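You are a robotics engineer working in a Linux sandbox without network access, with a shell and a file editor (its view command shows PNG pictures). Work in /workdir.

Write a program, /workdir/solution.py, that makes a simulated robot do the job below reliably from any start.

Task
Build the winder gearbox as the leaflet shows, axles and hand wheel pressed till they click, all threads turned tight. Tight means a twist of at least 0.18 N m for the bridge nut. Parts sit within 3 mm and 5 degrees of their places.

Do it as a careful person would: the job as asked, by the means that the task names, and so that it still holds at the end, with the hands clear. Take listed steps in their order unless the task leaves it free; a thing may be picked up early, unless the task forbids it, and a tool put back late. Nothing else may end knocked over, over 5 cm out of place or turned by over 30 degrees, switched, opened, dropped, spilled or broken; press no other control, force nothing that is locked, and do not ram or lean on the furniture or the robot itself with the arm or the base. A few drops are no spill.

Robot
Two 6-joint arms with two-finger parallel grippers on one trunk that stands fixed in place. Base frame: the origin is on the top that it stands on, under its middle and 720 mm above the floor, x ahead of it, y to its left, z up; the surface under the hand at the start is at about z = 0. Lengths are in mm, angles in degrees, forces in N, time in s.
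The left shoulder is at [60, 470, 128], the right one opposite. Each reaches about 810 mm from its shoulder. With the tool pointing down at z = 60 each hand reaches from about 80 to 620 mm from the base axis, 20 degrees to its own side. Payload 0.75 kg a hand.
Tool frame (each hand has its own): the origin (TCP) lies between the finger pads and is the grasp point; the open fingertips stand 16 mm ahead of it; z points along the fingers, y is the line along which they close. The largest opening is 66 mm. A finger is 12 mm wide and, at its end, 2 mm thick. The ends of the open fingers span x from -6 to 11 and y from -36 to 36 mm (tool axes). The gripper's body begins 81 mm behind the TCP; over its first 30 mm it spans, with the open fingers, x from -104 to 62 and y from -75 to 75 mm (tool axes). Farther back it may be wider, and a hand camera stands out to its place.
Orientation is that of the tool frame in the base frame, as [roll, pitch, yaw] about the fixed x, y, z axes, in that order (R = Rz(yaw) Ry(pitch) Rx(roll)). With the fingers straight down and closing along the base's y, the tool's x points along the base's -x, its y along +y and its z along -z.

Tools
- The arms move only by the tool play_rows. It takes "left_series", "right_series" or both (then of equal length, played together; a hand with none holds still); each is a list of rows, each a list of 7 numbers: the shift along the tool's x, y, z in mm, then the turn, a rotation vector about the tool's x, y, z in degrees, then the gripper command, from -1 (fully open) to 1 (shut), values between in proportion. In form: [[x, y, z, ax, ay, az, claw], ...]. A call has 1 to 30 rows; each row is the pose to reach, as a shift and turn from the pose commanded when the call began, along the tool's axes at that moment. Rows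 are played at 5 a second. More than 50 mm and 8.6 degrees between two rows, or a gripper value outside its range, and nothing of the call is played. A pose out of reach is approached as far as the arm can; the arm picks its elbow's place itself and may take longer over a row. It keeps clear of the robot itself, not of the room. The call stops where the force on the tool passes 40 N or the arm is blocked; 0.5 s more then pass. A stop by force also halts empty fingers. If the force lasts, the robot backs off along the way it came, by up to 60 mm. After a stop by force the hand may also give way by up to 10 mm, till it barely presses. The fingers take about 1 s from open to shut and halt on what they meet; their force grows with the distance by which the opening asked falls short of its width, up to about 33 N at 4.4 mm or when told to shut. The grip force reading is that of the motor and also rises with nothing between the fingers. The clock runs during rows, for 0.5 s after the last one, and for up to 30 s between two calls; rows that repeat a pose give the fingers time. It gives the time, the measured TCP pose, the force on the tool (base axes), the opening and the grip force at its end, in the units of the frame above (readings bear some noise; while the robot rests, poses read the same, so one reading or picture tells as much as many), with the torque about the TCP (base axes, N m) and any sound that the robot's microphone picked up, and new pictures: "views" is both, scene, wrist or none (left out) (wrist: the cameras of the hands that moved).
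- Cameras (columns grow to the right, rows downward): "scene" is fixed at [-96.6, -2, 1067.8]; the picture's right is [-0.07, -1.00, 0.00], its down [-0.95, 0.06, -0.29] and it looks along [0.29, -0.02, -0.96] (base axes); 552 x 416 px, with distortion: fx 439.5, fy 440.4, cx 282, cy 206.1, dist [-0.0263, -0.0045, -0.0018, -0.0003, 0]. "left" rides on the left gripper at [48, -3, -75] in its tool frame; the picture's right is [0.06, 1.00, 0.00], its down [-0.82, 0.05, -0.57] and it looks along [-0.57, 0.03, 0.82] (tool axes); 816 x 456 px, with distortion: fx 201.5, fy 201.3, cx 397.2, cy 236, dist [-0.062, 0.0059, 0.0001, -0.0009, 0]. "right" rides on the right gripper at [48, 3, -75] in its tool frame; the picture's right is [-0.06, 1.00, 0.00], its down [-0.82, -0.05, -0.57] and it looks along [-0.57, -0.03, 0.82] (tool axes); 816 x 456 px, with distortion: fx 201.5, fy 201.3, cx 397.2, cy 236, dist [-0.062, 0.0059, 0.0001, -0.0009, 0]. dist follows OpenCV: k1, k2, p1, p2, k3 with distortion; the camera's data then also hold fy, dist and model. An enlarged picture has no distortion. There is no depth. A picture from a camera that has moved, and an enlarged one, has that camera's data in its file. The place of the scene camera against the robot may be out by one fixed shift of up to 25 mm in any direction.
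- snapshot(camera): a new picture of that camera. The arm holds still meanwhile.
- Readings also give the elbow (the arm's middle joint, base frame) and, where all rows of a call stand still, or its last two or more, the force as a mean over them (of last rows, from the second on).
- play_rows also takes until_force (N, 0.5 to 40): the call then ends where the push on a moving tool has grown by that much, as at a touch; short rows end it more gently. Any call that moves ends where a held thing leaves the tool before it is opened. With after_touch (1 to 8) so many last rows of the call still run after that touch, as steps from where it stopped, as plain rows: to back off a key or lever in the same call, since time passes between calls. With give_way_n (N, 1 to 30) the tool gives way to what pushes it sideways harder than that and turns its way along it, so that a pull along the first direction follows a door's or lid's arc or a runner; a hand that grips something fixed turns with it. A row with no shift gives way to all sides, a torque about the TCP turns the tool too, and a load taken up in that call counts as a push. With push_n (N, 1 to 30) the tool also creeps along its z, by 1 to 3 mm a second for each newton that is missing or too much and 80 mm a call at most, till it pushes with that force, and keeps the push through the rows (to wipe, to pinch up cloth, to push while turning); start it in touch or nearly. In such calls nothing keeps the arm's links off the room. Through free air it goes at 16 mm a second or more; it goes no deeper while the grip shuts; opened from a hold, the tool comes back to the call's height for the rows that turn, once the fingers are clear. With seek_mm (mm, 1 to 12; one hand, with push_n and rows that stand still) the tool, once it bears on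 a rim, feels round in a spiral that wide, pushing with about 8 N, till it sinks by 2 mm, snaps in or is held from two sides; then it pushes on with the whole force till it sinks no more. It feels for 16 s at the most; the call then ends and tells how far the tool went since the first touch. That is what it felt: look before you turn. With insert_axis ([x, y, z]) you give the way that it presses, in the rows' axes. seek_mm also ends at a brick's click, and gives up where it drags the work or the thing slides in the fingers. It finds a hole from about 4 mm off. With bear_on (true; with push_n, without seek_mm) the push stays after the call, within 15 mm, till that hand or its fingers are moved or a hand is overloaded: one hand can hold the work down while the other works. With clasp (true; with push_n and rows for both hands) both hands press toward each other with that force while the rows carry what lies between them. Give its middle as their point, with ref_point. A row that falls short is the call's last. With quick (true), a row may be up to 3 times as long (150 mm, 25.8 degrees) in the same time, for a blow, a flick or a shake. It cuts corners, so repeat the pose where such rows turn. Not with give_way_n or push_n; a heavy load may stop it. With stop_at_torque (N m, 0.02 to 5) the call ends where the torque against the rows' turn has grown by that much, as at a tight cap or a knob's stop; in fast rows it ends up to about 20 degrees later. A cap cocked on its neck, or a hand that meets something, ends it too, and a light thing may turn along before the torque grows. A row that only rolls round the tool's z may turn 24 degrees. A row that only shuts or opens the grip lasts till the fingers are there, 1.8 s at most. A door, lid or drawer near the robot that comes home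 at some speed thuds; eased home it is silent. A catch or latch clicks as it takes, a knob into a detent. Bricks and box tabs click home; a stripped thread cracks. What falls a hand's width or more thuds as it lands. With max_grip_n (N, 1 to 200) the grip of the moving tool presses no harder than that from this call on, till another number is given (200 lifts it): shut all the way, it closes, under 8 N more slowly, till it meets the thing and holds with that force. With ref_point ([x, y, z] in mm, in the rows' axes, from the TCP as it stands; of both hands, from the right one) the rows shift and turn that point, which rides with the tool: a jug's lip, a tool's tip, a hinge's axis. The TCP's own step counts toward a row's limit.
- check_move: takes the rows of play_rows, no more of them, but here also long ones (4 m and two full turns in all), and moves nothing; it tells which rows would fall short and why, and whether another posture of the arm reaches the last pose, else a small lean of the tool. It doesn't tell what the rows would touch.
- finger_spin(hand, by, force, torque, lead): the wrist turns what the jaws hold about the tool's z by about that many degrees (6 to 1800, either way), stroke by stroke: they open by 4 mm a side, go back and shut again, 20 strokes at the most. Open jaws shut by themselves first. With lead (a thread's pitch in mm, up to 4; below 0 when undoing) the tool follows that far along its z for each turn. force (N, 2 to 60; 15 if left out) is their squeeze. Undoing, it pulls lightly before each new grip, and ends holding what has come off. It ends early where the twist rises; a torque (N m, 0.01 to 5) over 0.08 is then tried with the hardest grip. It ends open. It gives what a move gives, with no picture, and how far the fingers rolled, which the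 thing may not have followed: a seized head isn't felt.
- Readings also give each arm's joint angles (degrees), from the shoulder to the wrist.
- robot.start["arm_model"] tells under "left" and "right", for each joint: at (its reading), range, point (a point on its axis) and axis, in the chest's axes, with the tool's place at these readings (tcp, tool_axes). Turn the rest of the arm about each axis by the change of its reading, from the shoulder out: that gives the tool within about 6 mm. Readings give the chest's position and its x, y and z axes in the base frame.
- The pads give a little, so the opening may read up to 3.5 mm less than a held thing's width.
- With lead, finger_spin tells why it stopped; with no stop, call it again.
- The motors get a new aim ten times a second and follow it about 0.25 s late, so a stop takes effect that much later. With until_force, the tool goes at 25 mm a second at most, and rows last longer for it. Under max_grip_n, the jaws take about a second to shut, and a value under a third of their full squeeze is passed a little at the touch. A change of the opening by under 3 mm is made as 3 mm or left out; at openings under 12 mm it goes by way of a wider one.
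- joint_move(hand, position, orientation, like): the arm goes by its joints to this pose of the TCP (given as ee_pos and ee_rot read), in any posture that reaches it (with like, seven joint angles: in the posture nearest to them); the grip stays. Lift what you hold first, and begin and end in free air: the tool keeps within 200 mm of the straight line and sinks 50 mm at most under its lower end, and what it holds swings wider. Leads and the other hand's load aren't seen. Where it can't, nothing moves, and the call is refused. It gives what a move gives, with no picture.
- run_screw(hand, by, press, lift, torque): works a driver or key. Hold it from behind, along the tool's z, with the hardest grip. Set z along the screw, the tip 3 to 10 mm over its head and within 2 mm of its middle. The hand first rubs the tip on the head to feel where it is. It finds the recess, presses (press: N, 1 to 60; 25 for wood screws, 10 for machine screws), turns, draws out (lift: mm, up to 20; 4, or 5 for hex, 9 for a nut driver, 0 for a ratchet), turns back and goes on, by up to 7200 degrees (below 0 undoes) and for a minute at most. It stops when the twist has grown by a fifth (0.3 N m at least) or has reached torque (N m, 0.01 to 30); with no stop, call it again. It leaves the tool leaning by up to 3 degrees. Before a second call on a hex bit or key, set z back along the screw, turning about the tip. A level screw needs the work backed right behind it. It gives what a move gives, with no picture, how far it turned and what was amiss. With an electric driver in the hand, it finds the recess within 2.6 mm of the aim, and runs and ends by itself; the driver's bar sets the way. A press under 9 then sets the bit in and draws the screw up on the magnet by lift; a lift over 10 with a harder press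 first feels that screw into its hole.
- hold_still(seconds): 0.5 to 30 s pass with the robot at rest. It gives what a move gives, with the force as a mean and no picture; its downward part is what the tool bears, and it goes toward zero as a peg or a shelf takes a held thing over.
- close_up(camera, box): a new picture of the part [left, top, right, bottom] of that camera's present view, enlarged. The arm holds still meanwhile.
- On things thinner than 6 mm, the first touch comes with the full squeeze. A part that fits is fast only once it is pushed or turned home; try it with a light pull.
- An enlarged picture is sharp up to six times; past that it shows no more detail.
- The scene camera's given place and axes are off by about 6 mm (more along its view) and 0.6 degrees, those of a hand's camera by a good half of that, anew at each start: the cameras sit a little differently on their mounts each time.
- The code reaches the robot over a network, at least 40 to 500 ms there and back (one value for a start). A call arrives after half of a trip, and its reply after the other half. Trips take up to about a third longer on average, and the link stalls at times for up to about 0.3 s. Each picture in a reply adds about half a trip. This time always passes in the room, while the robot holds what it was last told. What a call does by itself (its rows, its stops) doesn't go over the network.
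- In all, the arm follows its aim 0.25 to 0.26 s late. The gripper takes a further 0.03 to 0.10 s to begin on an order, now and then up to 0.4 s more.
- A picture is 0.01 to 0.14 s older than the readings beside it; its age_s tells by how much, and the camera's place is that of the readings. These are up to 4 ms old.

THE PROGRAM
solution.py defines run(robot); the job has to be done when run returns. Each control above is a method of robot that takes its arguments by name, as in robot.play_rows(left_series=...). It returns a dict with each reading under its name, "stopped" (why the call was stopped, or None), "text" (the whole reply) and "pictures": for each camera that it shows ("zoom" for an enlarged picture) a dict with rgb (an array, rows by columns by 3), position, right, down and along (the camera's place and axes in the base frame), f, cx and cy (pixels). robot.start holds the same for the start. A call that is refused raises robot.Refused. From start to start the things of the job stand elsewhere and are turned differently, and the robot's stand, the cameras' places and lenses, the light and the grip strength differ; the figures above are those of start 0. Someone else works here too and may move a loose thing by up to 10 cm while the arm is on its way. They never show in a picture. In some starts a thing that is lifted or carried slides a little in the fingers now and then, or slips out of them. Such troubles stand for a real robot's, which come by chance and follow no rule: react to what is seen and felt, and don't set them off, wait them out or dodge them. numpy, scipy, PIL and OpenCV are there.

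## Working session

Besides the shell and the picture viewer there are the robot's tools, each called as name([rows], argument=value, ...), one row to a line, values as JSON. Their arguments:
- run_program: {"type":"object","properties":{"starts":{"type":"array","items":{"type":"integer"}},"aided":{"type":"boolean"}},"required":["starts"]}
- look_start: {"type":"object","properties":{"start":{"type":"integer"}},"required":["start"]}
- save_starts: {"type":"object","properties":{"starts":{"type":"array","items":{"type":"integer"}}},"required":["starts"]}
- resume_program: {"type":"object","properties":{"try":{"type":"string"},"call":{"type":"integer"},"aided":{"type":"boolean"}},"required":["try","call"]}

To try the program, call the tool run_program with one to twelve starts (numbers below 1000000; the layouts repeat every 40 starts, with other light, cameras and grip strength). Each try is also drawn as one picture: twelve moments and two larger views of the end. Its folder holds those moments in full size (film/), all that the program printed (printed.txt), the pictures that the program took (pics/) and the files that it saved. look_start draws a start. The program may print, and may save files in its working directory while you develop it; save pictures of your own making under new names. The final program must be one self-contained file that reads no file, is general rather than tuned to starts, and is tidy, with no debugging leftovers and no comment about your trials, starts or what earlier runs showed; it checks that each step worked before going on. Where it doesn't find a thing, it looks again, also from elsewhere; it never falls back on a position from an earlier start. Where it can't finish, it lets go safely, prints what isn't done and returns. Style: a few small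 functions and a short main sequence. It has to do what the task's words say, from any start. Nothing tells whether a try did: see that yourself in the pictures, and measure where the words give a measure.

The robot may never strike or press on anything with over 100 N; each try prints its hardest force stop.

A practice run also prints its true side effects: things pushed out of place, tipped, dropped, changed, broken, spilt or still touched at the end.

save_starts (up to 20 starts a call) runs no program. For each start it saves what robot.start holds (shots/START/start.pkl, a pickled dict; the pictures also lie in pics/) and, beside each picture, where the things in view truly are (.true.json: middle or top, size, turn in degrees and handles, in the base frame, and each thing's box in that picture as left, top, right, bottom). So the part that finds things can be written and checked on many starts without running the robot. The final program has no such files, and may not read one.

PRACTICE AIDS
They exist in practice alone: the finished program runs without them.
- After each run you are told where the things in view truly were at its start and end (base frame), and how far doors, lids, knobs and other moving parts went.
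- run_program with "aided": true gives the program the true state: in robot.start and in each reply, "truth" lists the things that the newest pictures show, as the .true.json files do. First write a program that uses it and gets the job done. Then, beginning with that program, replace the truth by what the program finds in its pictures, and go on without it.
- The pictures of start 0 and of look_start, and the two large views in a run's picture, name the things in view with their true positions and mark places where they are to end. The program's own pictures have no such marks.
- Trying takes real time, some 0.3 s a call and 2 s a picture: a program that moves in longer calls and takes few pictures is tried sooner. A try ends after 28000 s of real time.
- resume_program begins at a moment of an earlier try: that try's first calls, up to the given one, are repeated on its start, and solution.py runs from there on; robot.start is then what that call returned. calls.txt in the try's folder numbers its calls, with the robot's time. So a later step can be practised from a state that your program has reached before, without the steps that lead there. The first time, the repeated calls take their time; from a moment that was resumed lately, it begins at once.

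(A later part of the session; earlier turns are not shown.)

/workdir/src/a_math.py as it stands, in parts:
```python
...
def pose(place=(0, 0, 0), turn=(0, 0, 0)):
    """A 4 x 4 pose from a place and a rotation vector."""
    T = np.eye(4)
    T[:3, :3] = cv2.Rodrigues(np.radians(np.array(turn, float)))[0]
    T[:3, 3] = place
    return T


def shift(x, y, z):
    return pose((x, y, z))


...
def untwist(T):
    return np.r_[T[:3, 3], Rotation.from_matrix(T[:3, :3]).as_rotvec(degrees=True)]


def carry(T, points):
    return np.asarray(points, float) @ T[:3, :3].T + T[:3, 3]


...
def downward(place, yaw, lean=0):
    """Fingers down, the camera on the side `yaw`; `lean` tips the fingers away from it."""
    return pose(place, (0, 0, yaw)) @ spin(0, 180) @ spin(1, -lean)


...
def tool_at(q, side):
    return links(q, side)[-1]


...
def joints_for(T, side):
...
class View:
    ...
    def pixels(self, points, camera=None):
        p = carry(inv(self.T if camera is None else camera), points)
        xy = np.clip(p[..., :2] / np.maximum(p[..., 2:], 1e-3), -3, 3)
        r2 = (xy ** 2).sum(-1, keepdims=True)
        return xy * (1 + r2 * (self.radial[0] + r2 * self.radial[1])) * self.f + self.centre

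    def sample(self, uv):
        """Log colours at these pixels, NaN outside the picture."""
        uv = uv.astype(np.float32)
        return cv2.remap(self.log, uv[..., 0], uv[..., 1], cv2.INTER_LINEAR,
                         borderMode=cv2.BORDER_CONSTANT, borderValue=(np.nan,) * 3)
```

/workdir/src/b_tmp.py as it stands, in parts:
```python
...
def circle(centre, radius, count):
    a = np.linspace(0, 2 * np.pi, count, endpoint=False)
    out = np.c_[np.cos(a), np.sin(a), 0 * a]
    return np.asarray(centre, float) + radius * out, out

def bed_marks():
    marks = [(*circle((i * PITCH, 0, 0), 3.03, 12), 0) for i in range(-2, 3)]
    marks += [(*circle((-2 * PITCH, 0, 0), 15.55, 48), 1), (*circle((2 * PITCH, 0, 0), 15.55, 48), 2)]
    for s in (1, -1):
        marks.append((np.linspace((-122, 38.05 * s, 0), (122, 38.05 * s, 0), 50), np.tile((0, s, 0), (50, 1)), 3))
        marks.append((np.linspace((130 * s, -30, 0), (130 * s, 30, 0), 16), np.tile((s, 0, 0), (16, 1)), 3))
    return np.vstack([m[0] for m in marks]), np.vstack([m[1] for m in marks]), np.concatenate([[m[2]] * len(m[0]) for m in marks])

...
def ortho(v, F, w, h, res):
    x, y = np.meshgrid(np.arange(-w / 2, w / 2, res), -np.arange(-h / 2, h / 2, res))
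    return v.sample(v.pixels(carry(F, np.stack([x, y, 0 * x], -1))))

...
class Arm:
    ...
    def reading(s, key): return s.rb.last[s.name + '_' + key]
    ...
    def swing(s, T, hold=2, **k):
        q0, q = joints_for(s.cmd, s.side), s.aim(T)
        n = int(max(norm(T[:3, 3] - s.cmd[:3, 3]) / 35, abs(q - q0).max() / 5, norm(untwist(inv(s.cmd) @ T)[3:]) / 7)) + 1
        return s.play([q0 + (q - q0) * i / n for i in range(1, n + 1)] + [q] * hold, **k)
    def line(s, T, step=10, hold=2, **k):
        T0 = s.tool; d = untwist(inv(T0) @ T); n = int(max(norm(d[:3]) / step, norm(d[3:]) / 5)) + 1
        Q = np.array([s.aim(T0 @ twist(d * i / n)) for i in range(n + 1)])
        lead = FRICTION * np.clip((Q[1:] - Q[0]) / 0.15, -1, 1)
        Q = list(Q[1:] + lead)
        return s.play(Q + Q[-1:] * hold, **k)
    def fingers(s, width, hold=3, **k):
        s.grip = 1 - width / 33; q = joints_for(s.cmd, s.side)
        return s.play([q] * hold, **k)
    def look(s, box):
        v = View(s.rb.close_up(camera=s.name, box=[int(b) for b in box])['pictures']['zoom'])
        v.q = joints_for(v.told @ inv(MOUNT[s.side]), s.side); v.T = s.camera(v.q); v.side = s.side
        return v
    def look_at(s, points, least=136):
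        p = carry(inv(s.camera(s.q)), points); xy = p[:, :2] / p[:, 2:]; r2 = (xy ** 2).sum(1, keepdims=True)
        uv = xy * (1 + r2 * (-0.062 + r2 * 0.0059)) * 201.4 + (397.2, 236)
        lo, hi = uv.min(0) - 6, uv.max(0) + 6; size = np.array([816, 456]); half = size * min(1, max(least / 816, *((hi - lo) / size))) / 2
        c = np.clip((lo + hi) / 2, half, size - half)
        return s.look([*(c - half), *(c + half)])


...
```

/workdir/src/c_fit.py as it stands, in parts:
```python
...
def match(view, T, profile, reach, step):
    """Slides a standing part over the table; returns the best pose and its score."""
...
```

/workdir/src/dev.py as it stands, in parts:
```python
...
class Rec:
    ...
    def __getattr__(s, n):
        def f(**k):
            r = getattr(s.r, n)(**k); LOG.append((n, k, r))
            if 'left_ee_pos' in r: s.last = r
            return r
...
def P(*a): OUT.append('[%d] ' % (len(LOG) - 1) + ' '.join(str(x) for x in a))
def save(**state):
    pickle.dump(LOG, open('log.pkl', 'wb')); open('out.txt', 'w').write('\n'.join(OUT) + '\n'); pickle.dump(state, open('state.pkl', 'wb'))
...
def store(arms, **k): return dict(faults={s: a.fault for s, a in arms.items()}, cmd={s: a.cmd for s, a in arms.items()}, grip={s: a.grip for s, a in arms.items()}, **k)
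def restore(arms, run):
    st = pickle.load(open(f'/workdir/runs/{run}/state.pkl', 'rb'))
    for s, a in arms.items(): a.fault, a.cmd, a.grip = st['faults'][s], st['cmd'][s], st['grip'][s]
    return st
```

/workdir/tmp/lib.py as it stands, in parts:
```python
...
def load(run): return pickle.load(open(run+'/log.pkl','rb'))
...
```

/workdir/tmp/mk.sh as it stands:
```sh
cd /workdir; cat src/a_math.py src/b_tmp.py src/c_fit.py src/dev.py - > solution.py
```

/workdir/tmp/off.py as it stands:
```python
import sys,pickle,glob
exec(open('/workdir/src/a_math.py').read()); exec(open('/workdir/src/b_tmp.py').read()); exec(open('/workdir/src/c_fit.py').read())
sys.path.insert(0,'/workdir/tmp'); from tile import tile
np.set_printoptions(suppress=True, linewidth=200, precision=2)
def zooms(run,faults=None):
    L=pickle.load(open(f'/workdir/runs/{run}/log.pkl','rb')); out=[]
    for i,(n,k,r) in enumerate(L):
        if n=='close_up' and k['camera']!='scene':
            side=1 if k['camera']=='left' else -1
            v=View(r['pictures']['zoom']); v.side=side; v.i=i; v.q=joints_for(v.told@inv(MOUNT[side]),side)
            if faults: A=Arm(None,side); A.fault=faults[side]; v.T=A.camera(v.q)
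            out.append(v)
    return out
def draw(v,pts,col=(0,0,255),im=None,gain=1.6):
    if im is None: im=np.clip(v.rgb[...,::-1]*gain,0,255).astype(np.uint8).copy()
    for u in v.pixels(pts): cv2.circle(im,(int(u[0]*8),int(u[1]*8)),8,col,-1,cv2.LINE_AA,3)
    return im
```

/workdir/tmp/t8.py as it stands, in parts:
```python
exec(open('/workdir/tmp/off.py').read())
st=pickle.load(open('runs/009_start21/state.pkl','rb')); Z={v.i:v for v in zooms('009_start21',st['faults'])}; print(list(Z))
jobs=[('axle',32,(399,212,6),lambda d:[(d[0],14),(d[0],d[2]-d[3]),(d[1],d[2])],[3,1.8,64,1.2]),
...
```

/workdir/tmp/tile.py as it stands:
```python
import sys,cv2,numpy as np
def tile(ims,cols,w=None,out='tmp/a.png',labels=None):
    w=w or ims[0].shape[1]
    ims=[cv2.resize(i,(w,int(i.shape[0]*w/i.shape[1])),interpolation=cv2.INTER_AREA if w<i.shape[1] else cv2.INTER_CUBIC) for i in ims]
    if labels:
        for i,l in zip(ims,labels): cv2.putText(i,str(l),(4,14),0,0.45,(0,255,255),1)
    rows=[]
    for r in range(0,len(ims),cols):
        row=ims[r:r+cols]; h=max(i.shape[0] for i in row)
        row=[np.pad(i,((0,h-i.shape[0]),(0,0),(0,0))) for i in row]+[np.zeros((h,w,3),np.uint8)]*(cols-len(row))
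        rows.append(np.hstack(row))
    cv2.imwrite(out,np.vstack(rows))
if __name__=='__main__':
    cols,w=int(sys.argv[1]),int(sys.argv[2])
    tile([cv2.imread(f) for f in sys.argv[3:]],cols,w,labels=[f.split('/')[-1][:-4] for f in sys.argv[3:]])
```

```bash
cd /workdir; R=$(ls -d runs/* | tail -1); cat $R/out.txt | sed 's/"left joints allow[^"]*"//'; python3 tmp/tile.py 2 816 $(ls $R/pics/*zoom.png | tail -2)
```

```text
[1] seek10 t 135.0 at [204.7   36.76  70.45] F [-6.6, 9.0, 9.6] M [0.04, 0.03, 0.05] w 4.6 32.8 | None [, 'the left tool went since the first touch: [0.6, -0.9, -3.1]']
[1] tip [ 4.98  2.62 -6.8   6.19  4.16 57.17]
[3] still t 137.6 at [204.9   36.56  70.45] F [-5.1, 7.9, 10.0] M [0.01, 0.07, 0.04] w 4.6 32.9 | None []
[3] tip [ 5.13  2.85 -6.81  6.35  4.39 57.16]
[4] push20 t 140.5 at [208.76  23.19  64.69] F [-2.9, -2.3, 18.7] M [0.24, 0.11, 0.02] w 4.8 33.1 | None []
[4] tip [ 20.61  11.05 -12.39  18.55  10.88  51.57]
[5] push30 t 143.5 at [210.52  21.3   30.55] F [-3.0, 0.1, 33.7] M [1.04, 0.26, -0.01] w 4.8 33.3 | None []
[5] tip [ 21.03  12.97 -46.61  19.68  13.13  17.37]
[7] still t 146.0 at [210.52  21.3   30.63] F [-2.8, 2.0, 34.4] M [0.96, 0.25, 0.03] w 4.6 32.9 | None []
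[7] tip [ 21.13  13.02 -46.52  19.69  13.12  17.46]
[8] down t 147.5 at [210.94  21.09  31.04] F [0.8, -3.5, 1.2] M [0.2, -0.03, 0.02] w 4.6 33.1 | stopped in row 3 (left hand): the force on the tool passed its limit at 43 N (the readings are from after the stop); the commanded pose is now the measured one [, 'stops so far: 1, the hardest at 43 N', 'stopped in row 3 (left hand): the force on the tool passed its limit at 43 N (the readings are from after the stop); the commanded pose is now the measured one']
[8] tip [ 21.19  13.57 -46.12  19.81  13.57  17.87]
[9] down t 149.0 at [211.11  19.58  31.02] F [-0.2, 0.3, 8.1] M [0.4, 0.06, -0.01] w 4.6 33.3 | None [, 'stops so far: 1, the hardest at 43 N']
[9] tip [ 23.17  14.23 -46.09  21.25  14.05  17.88]
[10] down t 150.6 at [211.79  17.65  30.99] F [-1.3, 2.1, 14.7] M [0.57, 0.12, -0.04] w 4.6 33.5 | None [, 'stops so far: 1, the hardest at 43 N']
[10] tip [ 25.5   15.6  -46.07  22.99  15.09  17.88]
[11] down t 152.1 at [212.56  15.33  30.73] F [-2.8, 8.1, 17.2] M [0.62, 0.11, 0.0] w 4.6 32.7 | None [, 'stops so far: 1, the hardest at 43 N']
[11] tip [ 28.29  17.2  -46.25  25.1   16.31  17.66]
```

View /workdir/tmp/a.png

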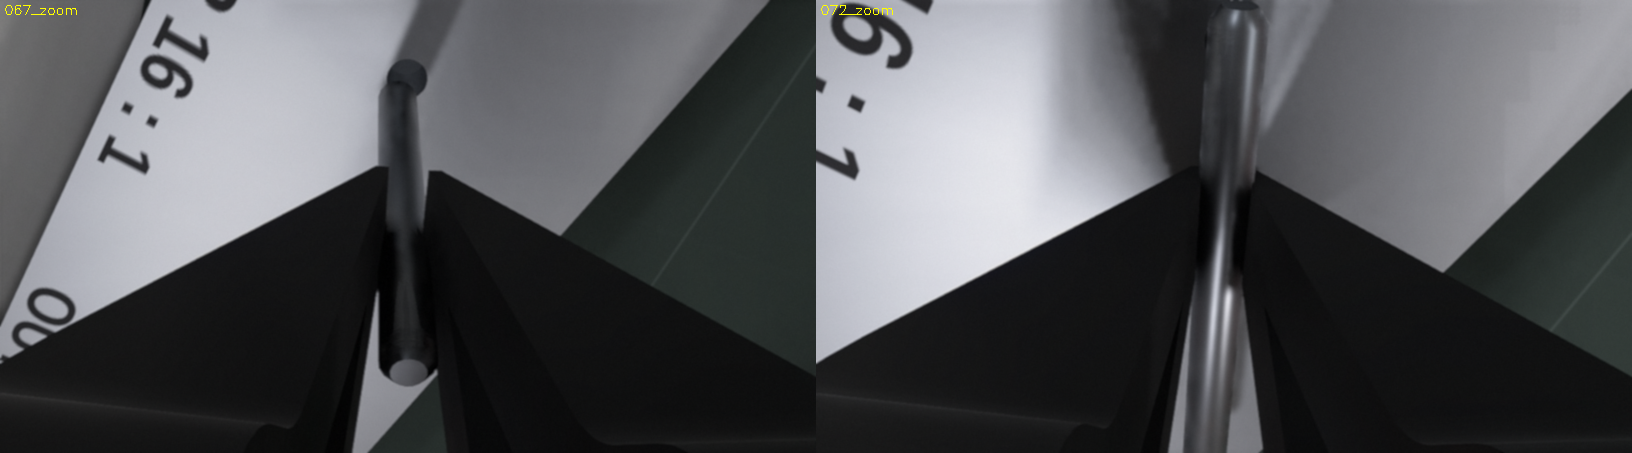

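```bash
cd /workdir; cat > tmp/t9.py <<'EOF'
exec(open('/workdir/tmp/off.py').read())
st=pickle.load(open('runs/010_start0/state.pkl','rb')); Z=zooms('010_start0',st['faults']); B=st['B']; ims=[]
arms={s:Arm(None,s) for s in (1,-1)}
for s in arms: arms[s].fault=st['faults'][s]
for v,(side,q,C,W) in zip(Z,st['obs']):
    print(v.i,v.q,untwist(inv(v.T)@B@C),1/np.sqrt(np.diag(W.T@W)),v.f)
    v.T=B@C; ims.append(draw(v,carry(B,bed_marks()[0]),gain=1))
tile(ims,3,620)
EOF
python3 tmp/t9.py
```

```text
5 [-70.5    6.38  87.6    0.13  86.16  -0.73] [11.59  6.11  2.39  1.41 -2.02 -1.05] [0.42 0.44 0.39 0.08 0.08 0.08] [320.7 320.7]
7 [-73.36  10.27  89.01   1.23  75.35 -72.89] [-1.51  3.57 -0.02  0.79  0.36  0.19] [0.39 0.38 0.34 0.09 0.08 0.07] [424. 424.]
10 [-72.8   10.31  89.87  -0.11  75.    67.78] [ 1.51 -1.06  1.09  0.12 -0.38 -0.25] [0.38 0.42 0.39 0.1  0.09 0.08] [216.7 216.7]
12 [-74.07 -25.52 136.22   2.18  39.43  -3.34] [-0.62 -0.15  0.19 -0.18 -0.12 -0.05] [0.38 0.4  0.39 0.07 0.07 0.08] [444.1 444.1]
15 [ -72.13   17.93   67.83   -0.84   89.69 -141.31] [-6.64  0.77 -0.02  0.13  1.34  0.61] [0.42 0.45 0.38 0.08 0.09 0.09] [251.7 251.7]
18 [74.07 19.22 68.65 -0.08 91.93  0.02] [-3.95  0.08  0.17  0.02  0.68  0.45] [0.41 0.43 0.35 0.08 0.08 0.08] [323.3 323.3]
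20 [ 74.56  25.64  66.44  -4.17  86.01 -68.37] [ 0.46 -0.41 -0.4  -0.11 -0.14 -0.  ] [0.38 0.38 0.34 0.1  0.08 0.08] [310.5 310.5]
23 [74.71 26.47 65.46 -4.1  86.25 71.16] [-0.77  4.05  1.53  1.16  0.09  0.11] [0.37 0.37 0.33 0.1  0.08 0.07] [425.4 425.4]
25 [ 75.53  -8.51 120.89  -5.11  41.25   2.85] [-1.01  0.11  0.4   0.01  0.34  0.33] [0.37 0.38 0.36 0.07 0.07 0.11] [412.8 412.8]
28 [ 75.08  30.64  48.88  -3.92  98.96 141.29] [ 8.69  5.96  3.87  1.49 -1.59 -1.  ] [0.42 0.42 0.38 0.09 0.09 0.08] [217.5 217.5]
```

View /workdir/tmp/a.png

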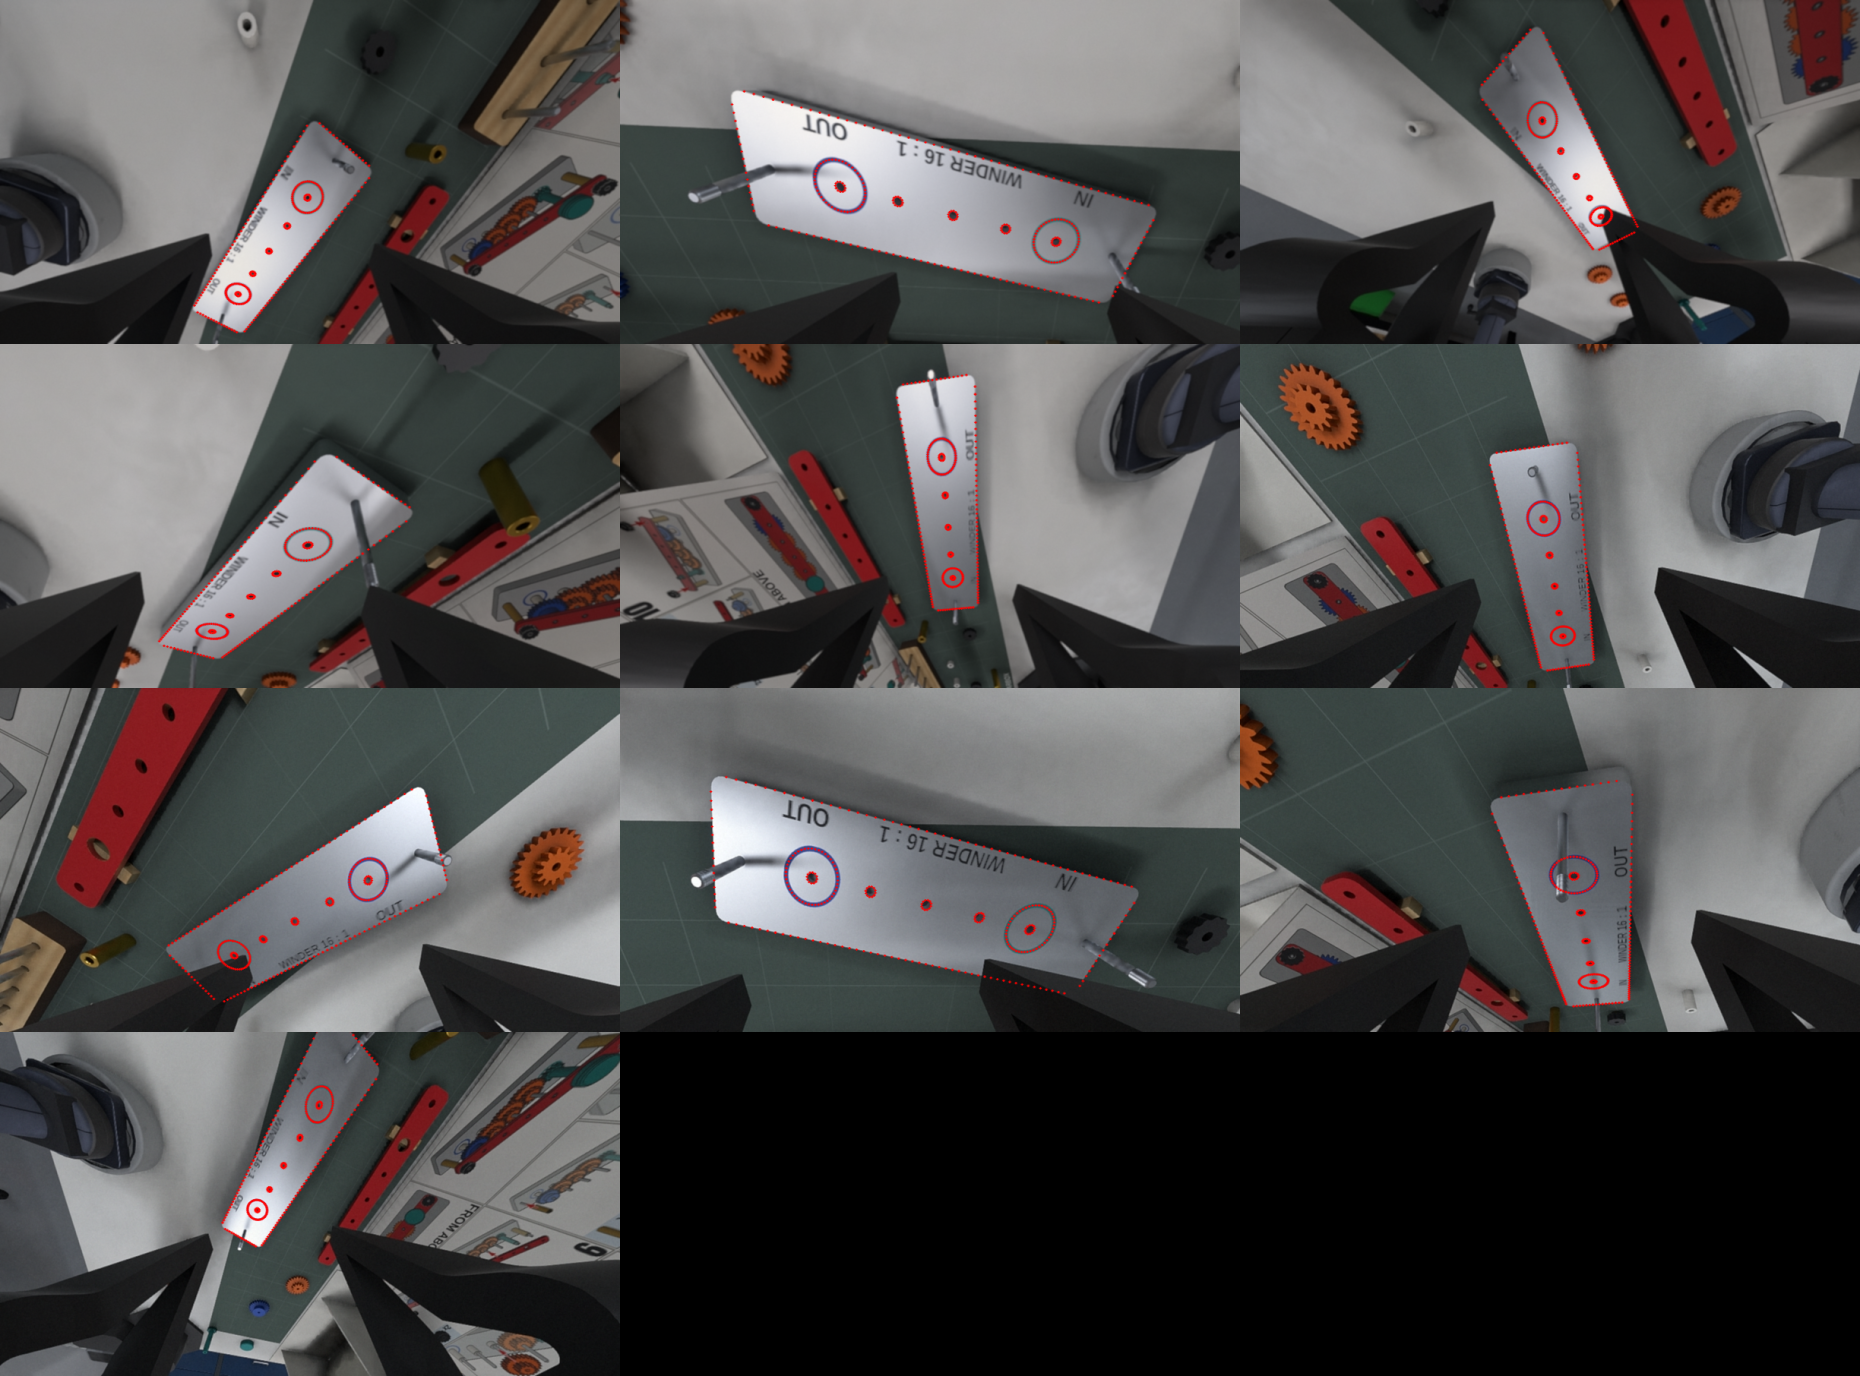

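```bash
cd /workdir; sh tmp/mk.sh <<'EOF'
def run(robot):
    rb=Rec(robot); arms={1:Arm(rb,1),-1:Arm(rb,-1)}; st=restore(arms,'010_start0'); B=st['B']; L,R=arms[1],arms[-1]
    try:
        L.swing(downward((150,250,130),150),hold=3)
        for w in (66,45,25,10,0):
            L.fingers(w,hold=7); P(w,L.reading('gripper_width')); L.look([261,160,533,312]); 
            if w in (66,25,0): L.look([0,0,816,456])
        L.fingers(40,hold=6)
        R.swing(downward((230,-130,170),-90,55),hold=3)
        for yaw in (180,90):
            L.swing(downward((230,60,150),yaw),hold=3); P('pose',untwist(L.tool))
            R.look_at(carry(L.tool,[(x,y,z) for x in(-110,80) for y in(-80,80) for z in (20,-200)]))
            R.look_at(carry(L.tool,[(x,y,z) for x in(-40,40) for y in(-50,50) for z in (20,-80)]))
    finally: save(**{**st,**store(arms)})
EOF
```

```text
(no output)
```

resume_program(try="010_start0", call=29, aided=true)

```text
start 0: the program ran to its end; ended at 128 s after 22 calls; force stops 0; side effects: none; picture: runs/013_start0/film.png
truly, at the start (base frame, mm): gearbox bed middle [213.0, 36.0, 39.0], turned -102.0 degrees; short spacer middle [295.0, 310.0, 4.0], turned 98.0 degrees; medium spacer middle [298.0, 371.0, 9.0], turned 66.0 degrees; long spacer middle [132.0, 202.0, 13.0], turned 2.0 degrees; input gear middle [182.0, -403.0, 34.0], turned -75.0 degrees; double gear middle [333.0, -167.0, 9.0], turned -42.0 degrees; double gear middle [87.0, -269.0, 9.0], turned -8.0 degrees; double gear middle [109.0, -156.0, 9.0], turned 8.0 degrees; output gear middle [277.0, -267.0, 10.0], turned 142.0 degrees; pillar middle [207.0, 362.0, 24.0], turned 174.0 degrees; pillar middle [308.0, 188.0, 24.0], turned 51.0 degrees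; gearbox bridge middle [350.0, 40.0, 15.0], turned -90.0 degrees; gear axle middle [355.0, 391.0, 38.0], turned -90.0 degrees; gear axle middle [355.0, 353.0, 38.0], turned -90.0 degrees; gear axle middle [355.0, 315.0, 38.0], turned -90.0 degrees; gear axle middle [355.0, 277.0, 38.0], turned -90.0 degrees
truly, at the end (base frame, mm): gearbox bed middle [213.0, 36.0, 39.0], turned -102.0 degrees; short spacer middle [295.0, 310.0, 4.0], turned 98.0 degrees; medium spacer middle [298.0, 371.0, 9.0], turned 66.0 degrees; long spacer middle [132.0, 202.0, 13.0], turned 2.0 degrees; input gear middle [182.0, -403.0, 34.0], turned -75.0 degrees; double gear middle [333.0, -167.0, 9.0], turned -42.0 degrees; double gear middle [87.0, -269.0, 9.0], turned -8.0 degrees; double gear middle [109.0, -156.0, 9.0], turned 8.0 degrees; output gear middle [277.0, -267.0, 10.0], turned 142.0 degrees; pillar middle [207.0, 362.0, 24.0], turned 174.0 degrees; pillar middle [308.0, 188.0, 24.0], turned 51.0 degrees; gearbox bridge middle [350.0, 40.0, 15.0], turned -90.0 degrees; gear axle middle [355.0, 391.0, 38.0], turned -90.0 degrees; gear axle middle [355.0, 353.0, 38.0], turned -90.0 degrees; gear axle middle [355.0, 315.0, 38.0], turned -90.0 degrees; gear axle middle [355.0, 277.0, 38.0], turned -90.0 degrees
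```

```bash
cd /workdir; R=$(ls -d runs/* | tail -1); cat $R/out.txt; python3 - <<'EOF'
exec(open('/workdir/tmp/off.py').read())
st=pickle.load(open('runs/013_start0/state.pkl','rb')); Z=zooms('013_start0',st['faults'])
g=lambda v:(255*(v.rgb[...,::-1]/255.)**.55).astype(np.uint8)
tile([g(v) for v in Z],3,640,labels=[v.i for v in Z])
EOF
```

```text
[2] 66 66.0
[5] 45 45.0
[7] 25 25.0
[10] 10 10.0
[12] 0 0.0
[17] pose [231.32  62.76 153.19  -0.32 179.8   -0.94]
[20] pose [231.75  61.16 154.   126.29 127.54  -0.29]
```

View /workdir/tmp/a.png

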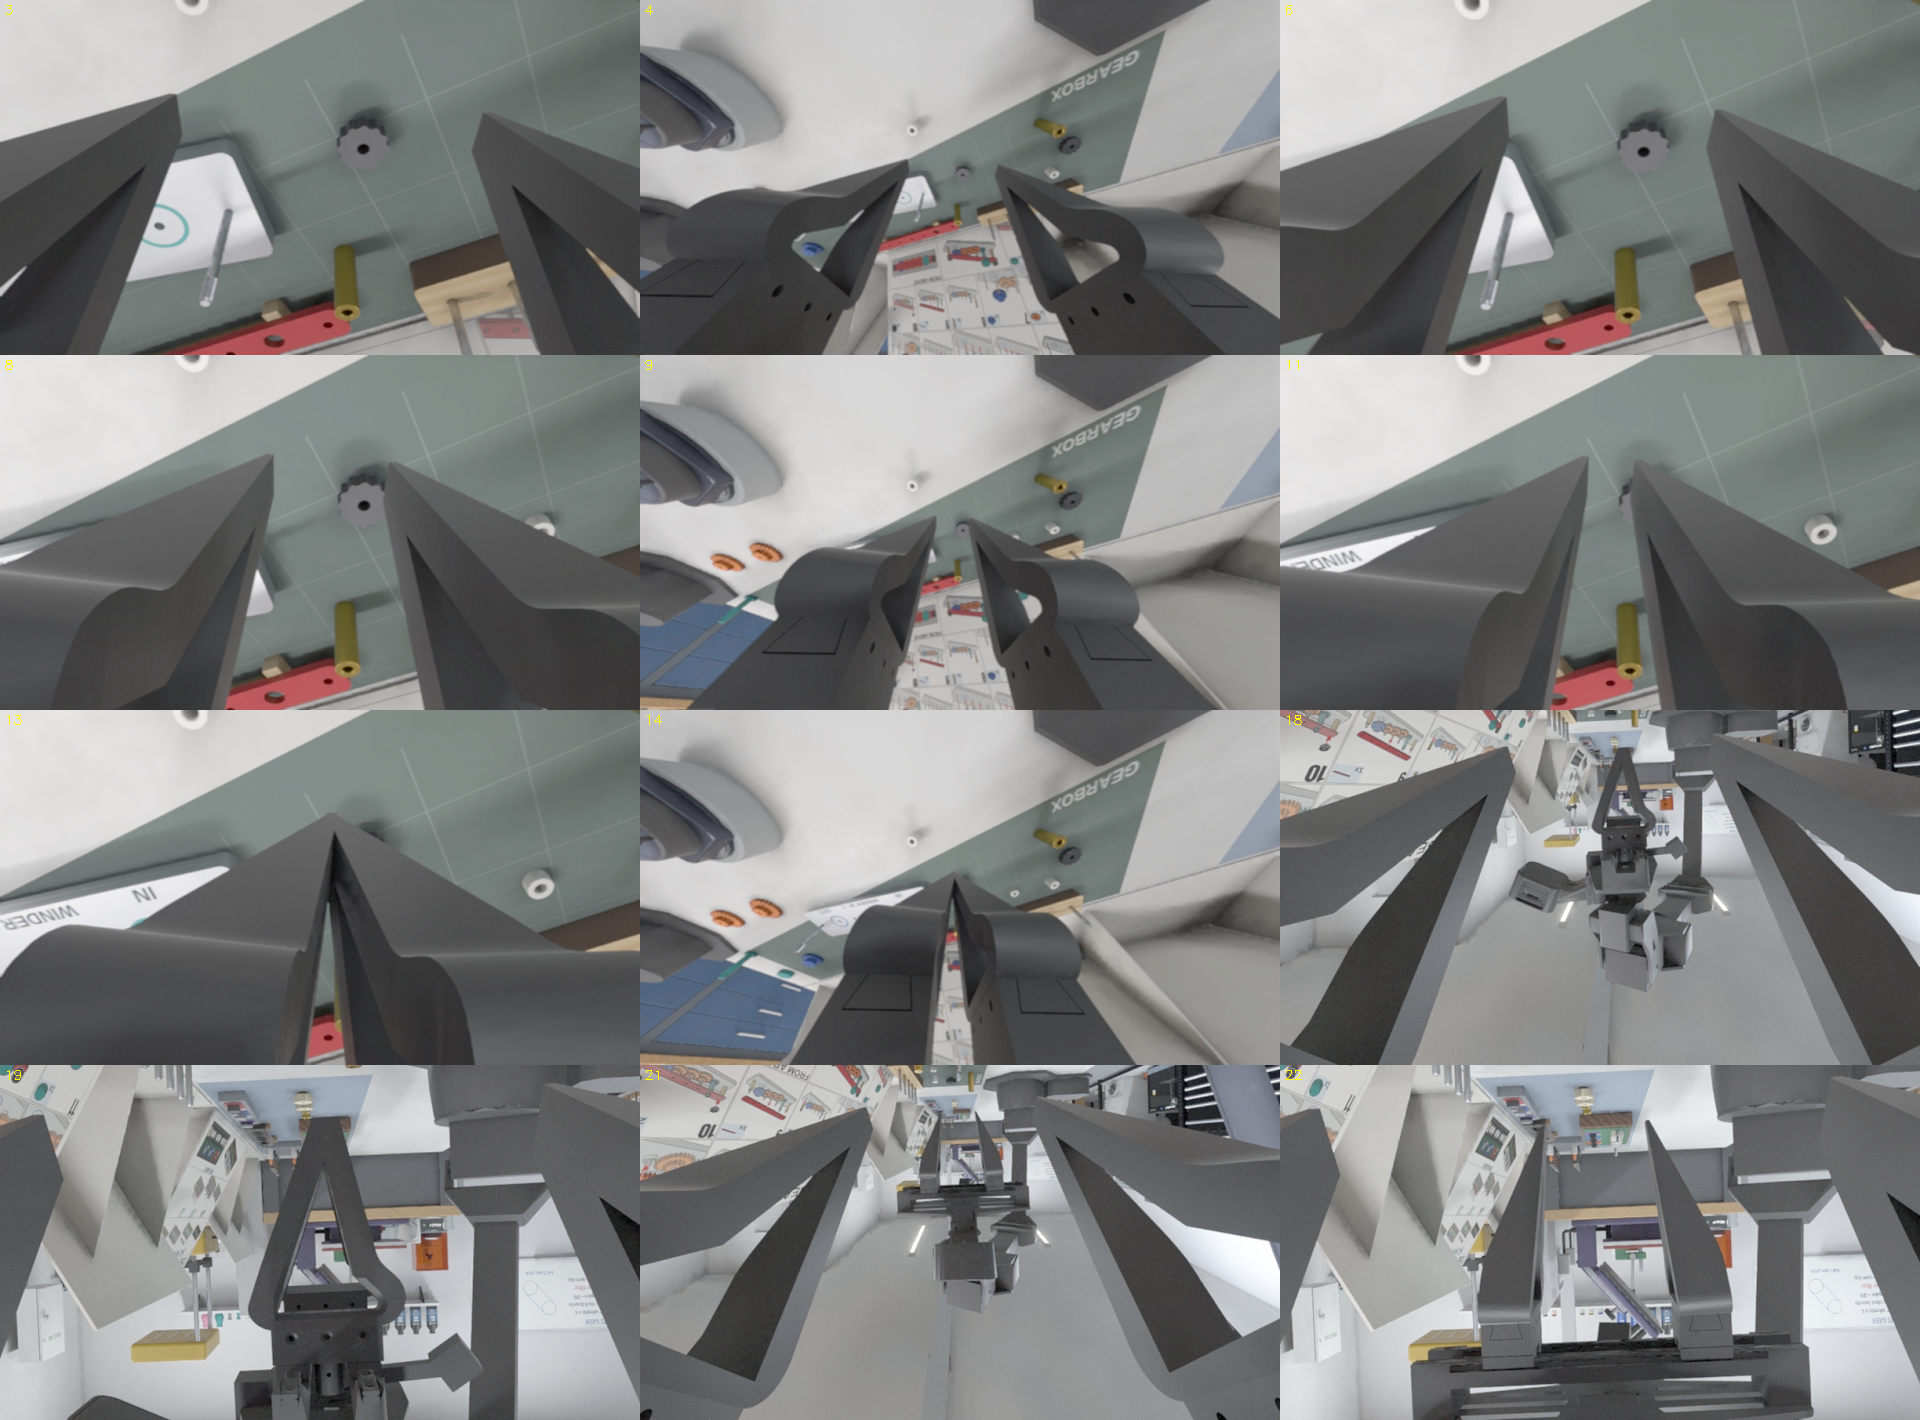

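```bash
cd /workdir; python3 - <<'EOF'
exec(open('/workdir/tmp/off.py').read())
st=pickle.load(open('runs/013_start0/state.pkl','rb')); Z={v.i:v for v in zooms('013_start0',st['faults'])}
L=pickle.load(open('runs/013_start0/log.pkl','rb'))
def tool(i):
    r=L[i][2]; T=pose(r['left_ee_pos'],Rotation.from_euler('xyz',r['left_ee_rot'],degrees=True).as_rotvec(degrees=True)); return tool_at(joints_for(T,1)+st['faults'][1][:6],1)
ims=[]
for vi,ti,fn,ur,zr,res in ((19,17,lambda u,z:np.stack([u,0*u+ys,z],-1),(-60,80),(-100,30),.2),(22,20,lambda u,z:np.stack([0*u+0,u,z],-1),(-70,70),(-100,30),.2),(18,17,lambda u,z:np.stack([u,0*u,z],-1),(-130,100),(-190,24),.33)):
    v=Z[vi]; T=tool(ti); ys=20*np.sign(carry(inv(T),v.T[:3,3])[1]); print(carry(inv(T),v.T[:3,3]))
    u,z=np.meshgrid(np.arange(*ur,res),np.arange(*zr,res)); o=np.nan_to_num(v.sample(v.pixels(carry(T,fn(u,z)))))
    im=np.clip((o[...,::-1]-2.3)*80,0,255).astype(np.uint8).copy()
    g=10 if res<.3 else 20
    for a in range(-200,200,g):
        x=int((a-ur[0])/res); y=int((a-zr[0])/res)
        cv2.line(im,(x,0),(x,2000),(0,200,0) if a else (0,0,255),1); cv2.line(im,(0,y),(2000,y),(0,200,0) if a else (0,0,255),1); cv2.putText(im,str(a),(x+2,12),0,.4,(0,0,255)); cv2.putText(im,str(a),(2,y-2),0,.4,(0,0,255))
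    ims.append(im)
tile(ims,3,660)
EOF
```

```text
[   2.28 -271.36  -20.77]
[-269.77   -4.99  -19.55]
[   2.28 -271.37  -20.87]
```

View /workdir/tmp/a.png

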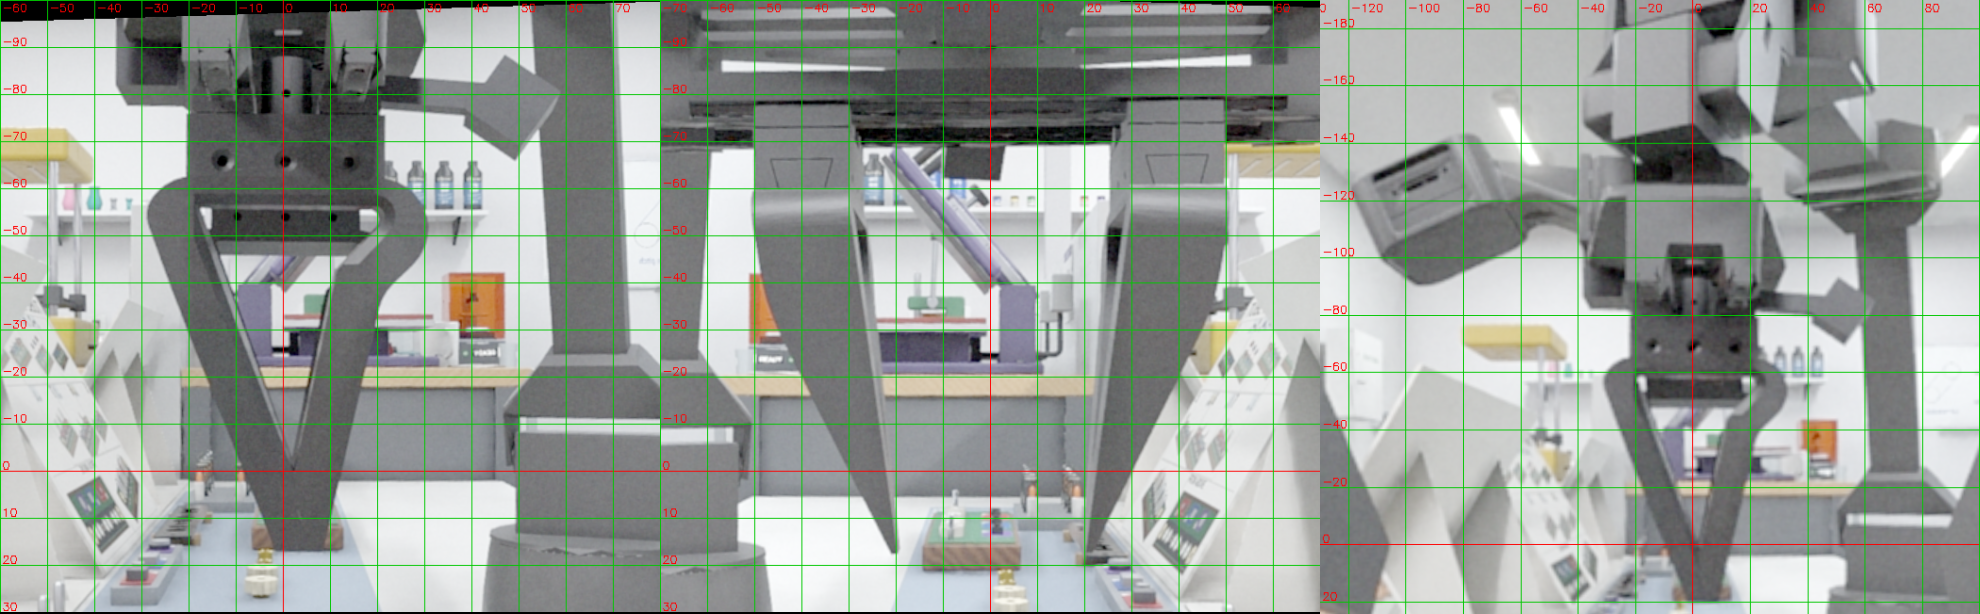

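```bash
cd /workdir; cat > tmp/t10.py <<'EOF'
exec(open('/workdir/tmp/off.py').read())
st=pickle.load(open('runs/009_start21/state.pkl','rb')); Z={v.i:v for v in zooms('009_start21',st['faults'])}
ims=[]
def ray(v,uv,z):
    d=v.T[:3,:3]@np.r_[(np.array(uv)-v.centre)/v.f,1]; return v.T[:3,3]+d*(z-v.T[2,3])/d[2]
for i,uv,h,zs,R in ((57,(387,299),17,(17,8),30),(61,(390,294),20,(20,8,11),30),(53,(398,340),67,(8,),18),(44,(574,328),14,(14,),18),(48,(394,306),14,(14,),18)):
    v=Z[i]; T=pose(ray(v,uv,h)-[0,0,h]); T,s=match(v,T,[(3.15,h)] if h<60 else [(5,h),(3.7,h)],2,.1); print(i,T[:3,3],s,v.T[:3,3])
    for z in zs:
        res=R/300; o=np.nan_to_num(ortho(v,T@shift(0,0,z),2*R,2*R,res)); im=np.clip((o[...,::-1]-2.6)*110,0,255).astype(np.uint8).copy()
        for r in range(5,R,5): cv2.circle(im,(300,300),int(r/res),(0,255,0),1)
        cv2.putText(im,f'{i} z={z}',(5,20),0,.6,(0,255,255)); ims.append(im)
tile(ims,4,480)
EOF
python3 tmp/t10.py
```

```text
57 [ 359.1  -280.64    0.  ] 0.9924148492647256 [ 315.86 -301.75  118.79]
61 [ 172.56 -323.94   -0.  ] 0.9949898397693899 [ 140.39 -358.17  120.27]
53 [ 252.14 -399.05    0.  ] 0.823129260200406 [ 204.23 -413.25  161.68]
44 [199.76 177.76   0.  ] 0.9691451707279355 [148.3  219.76 123.43]
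48 [270.56 337.88   0.  ] 0.9835809168886182 [223.74 366.15 122.17]
```

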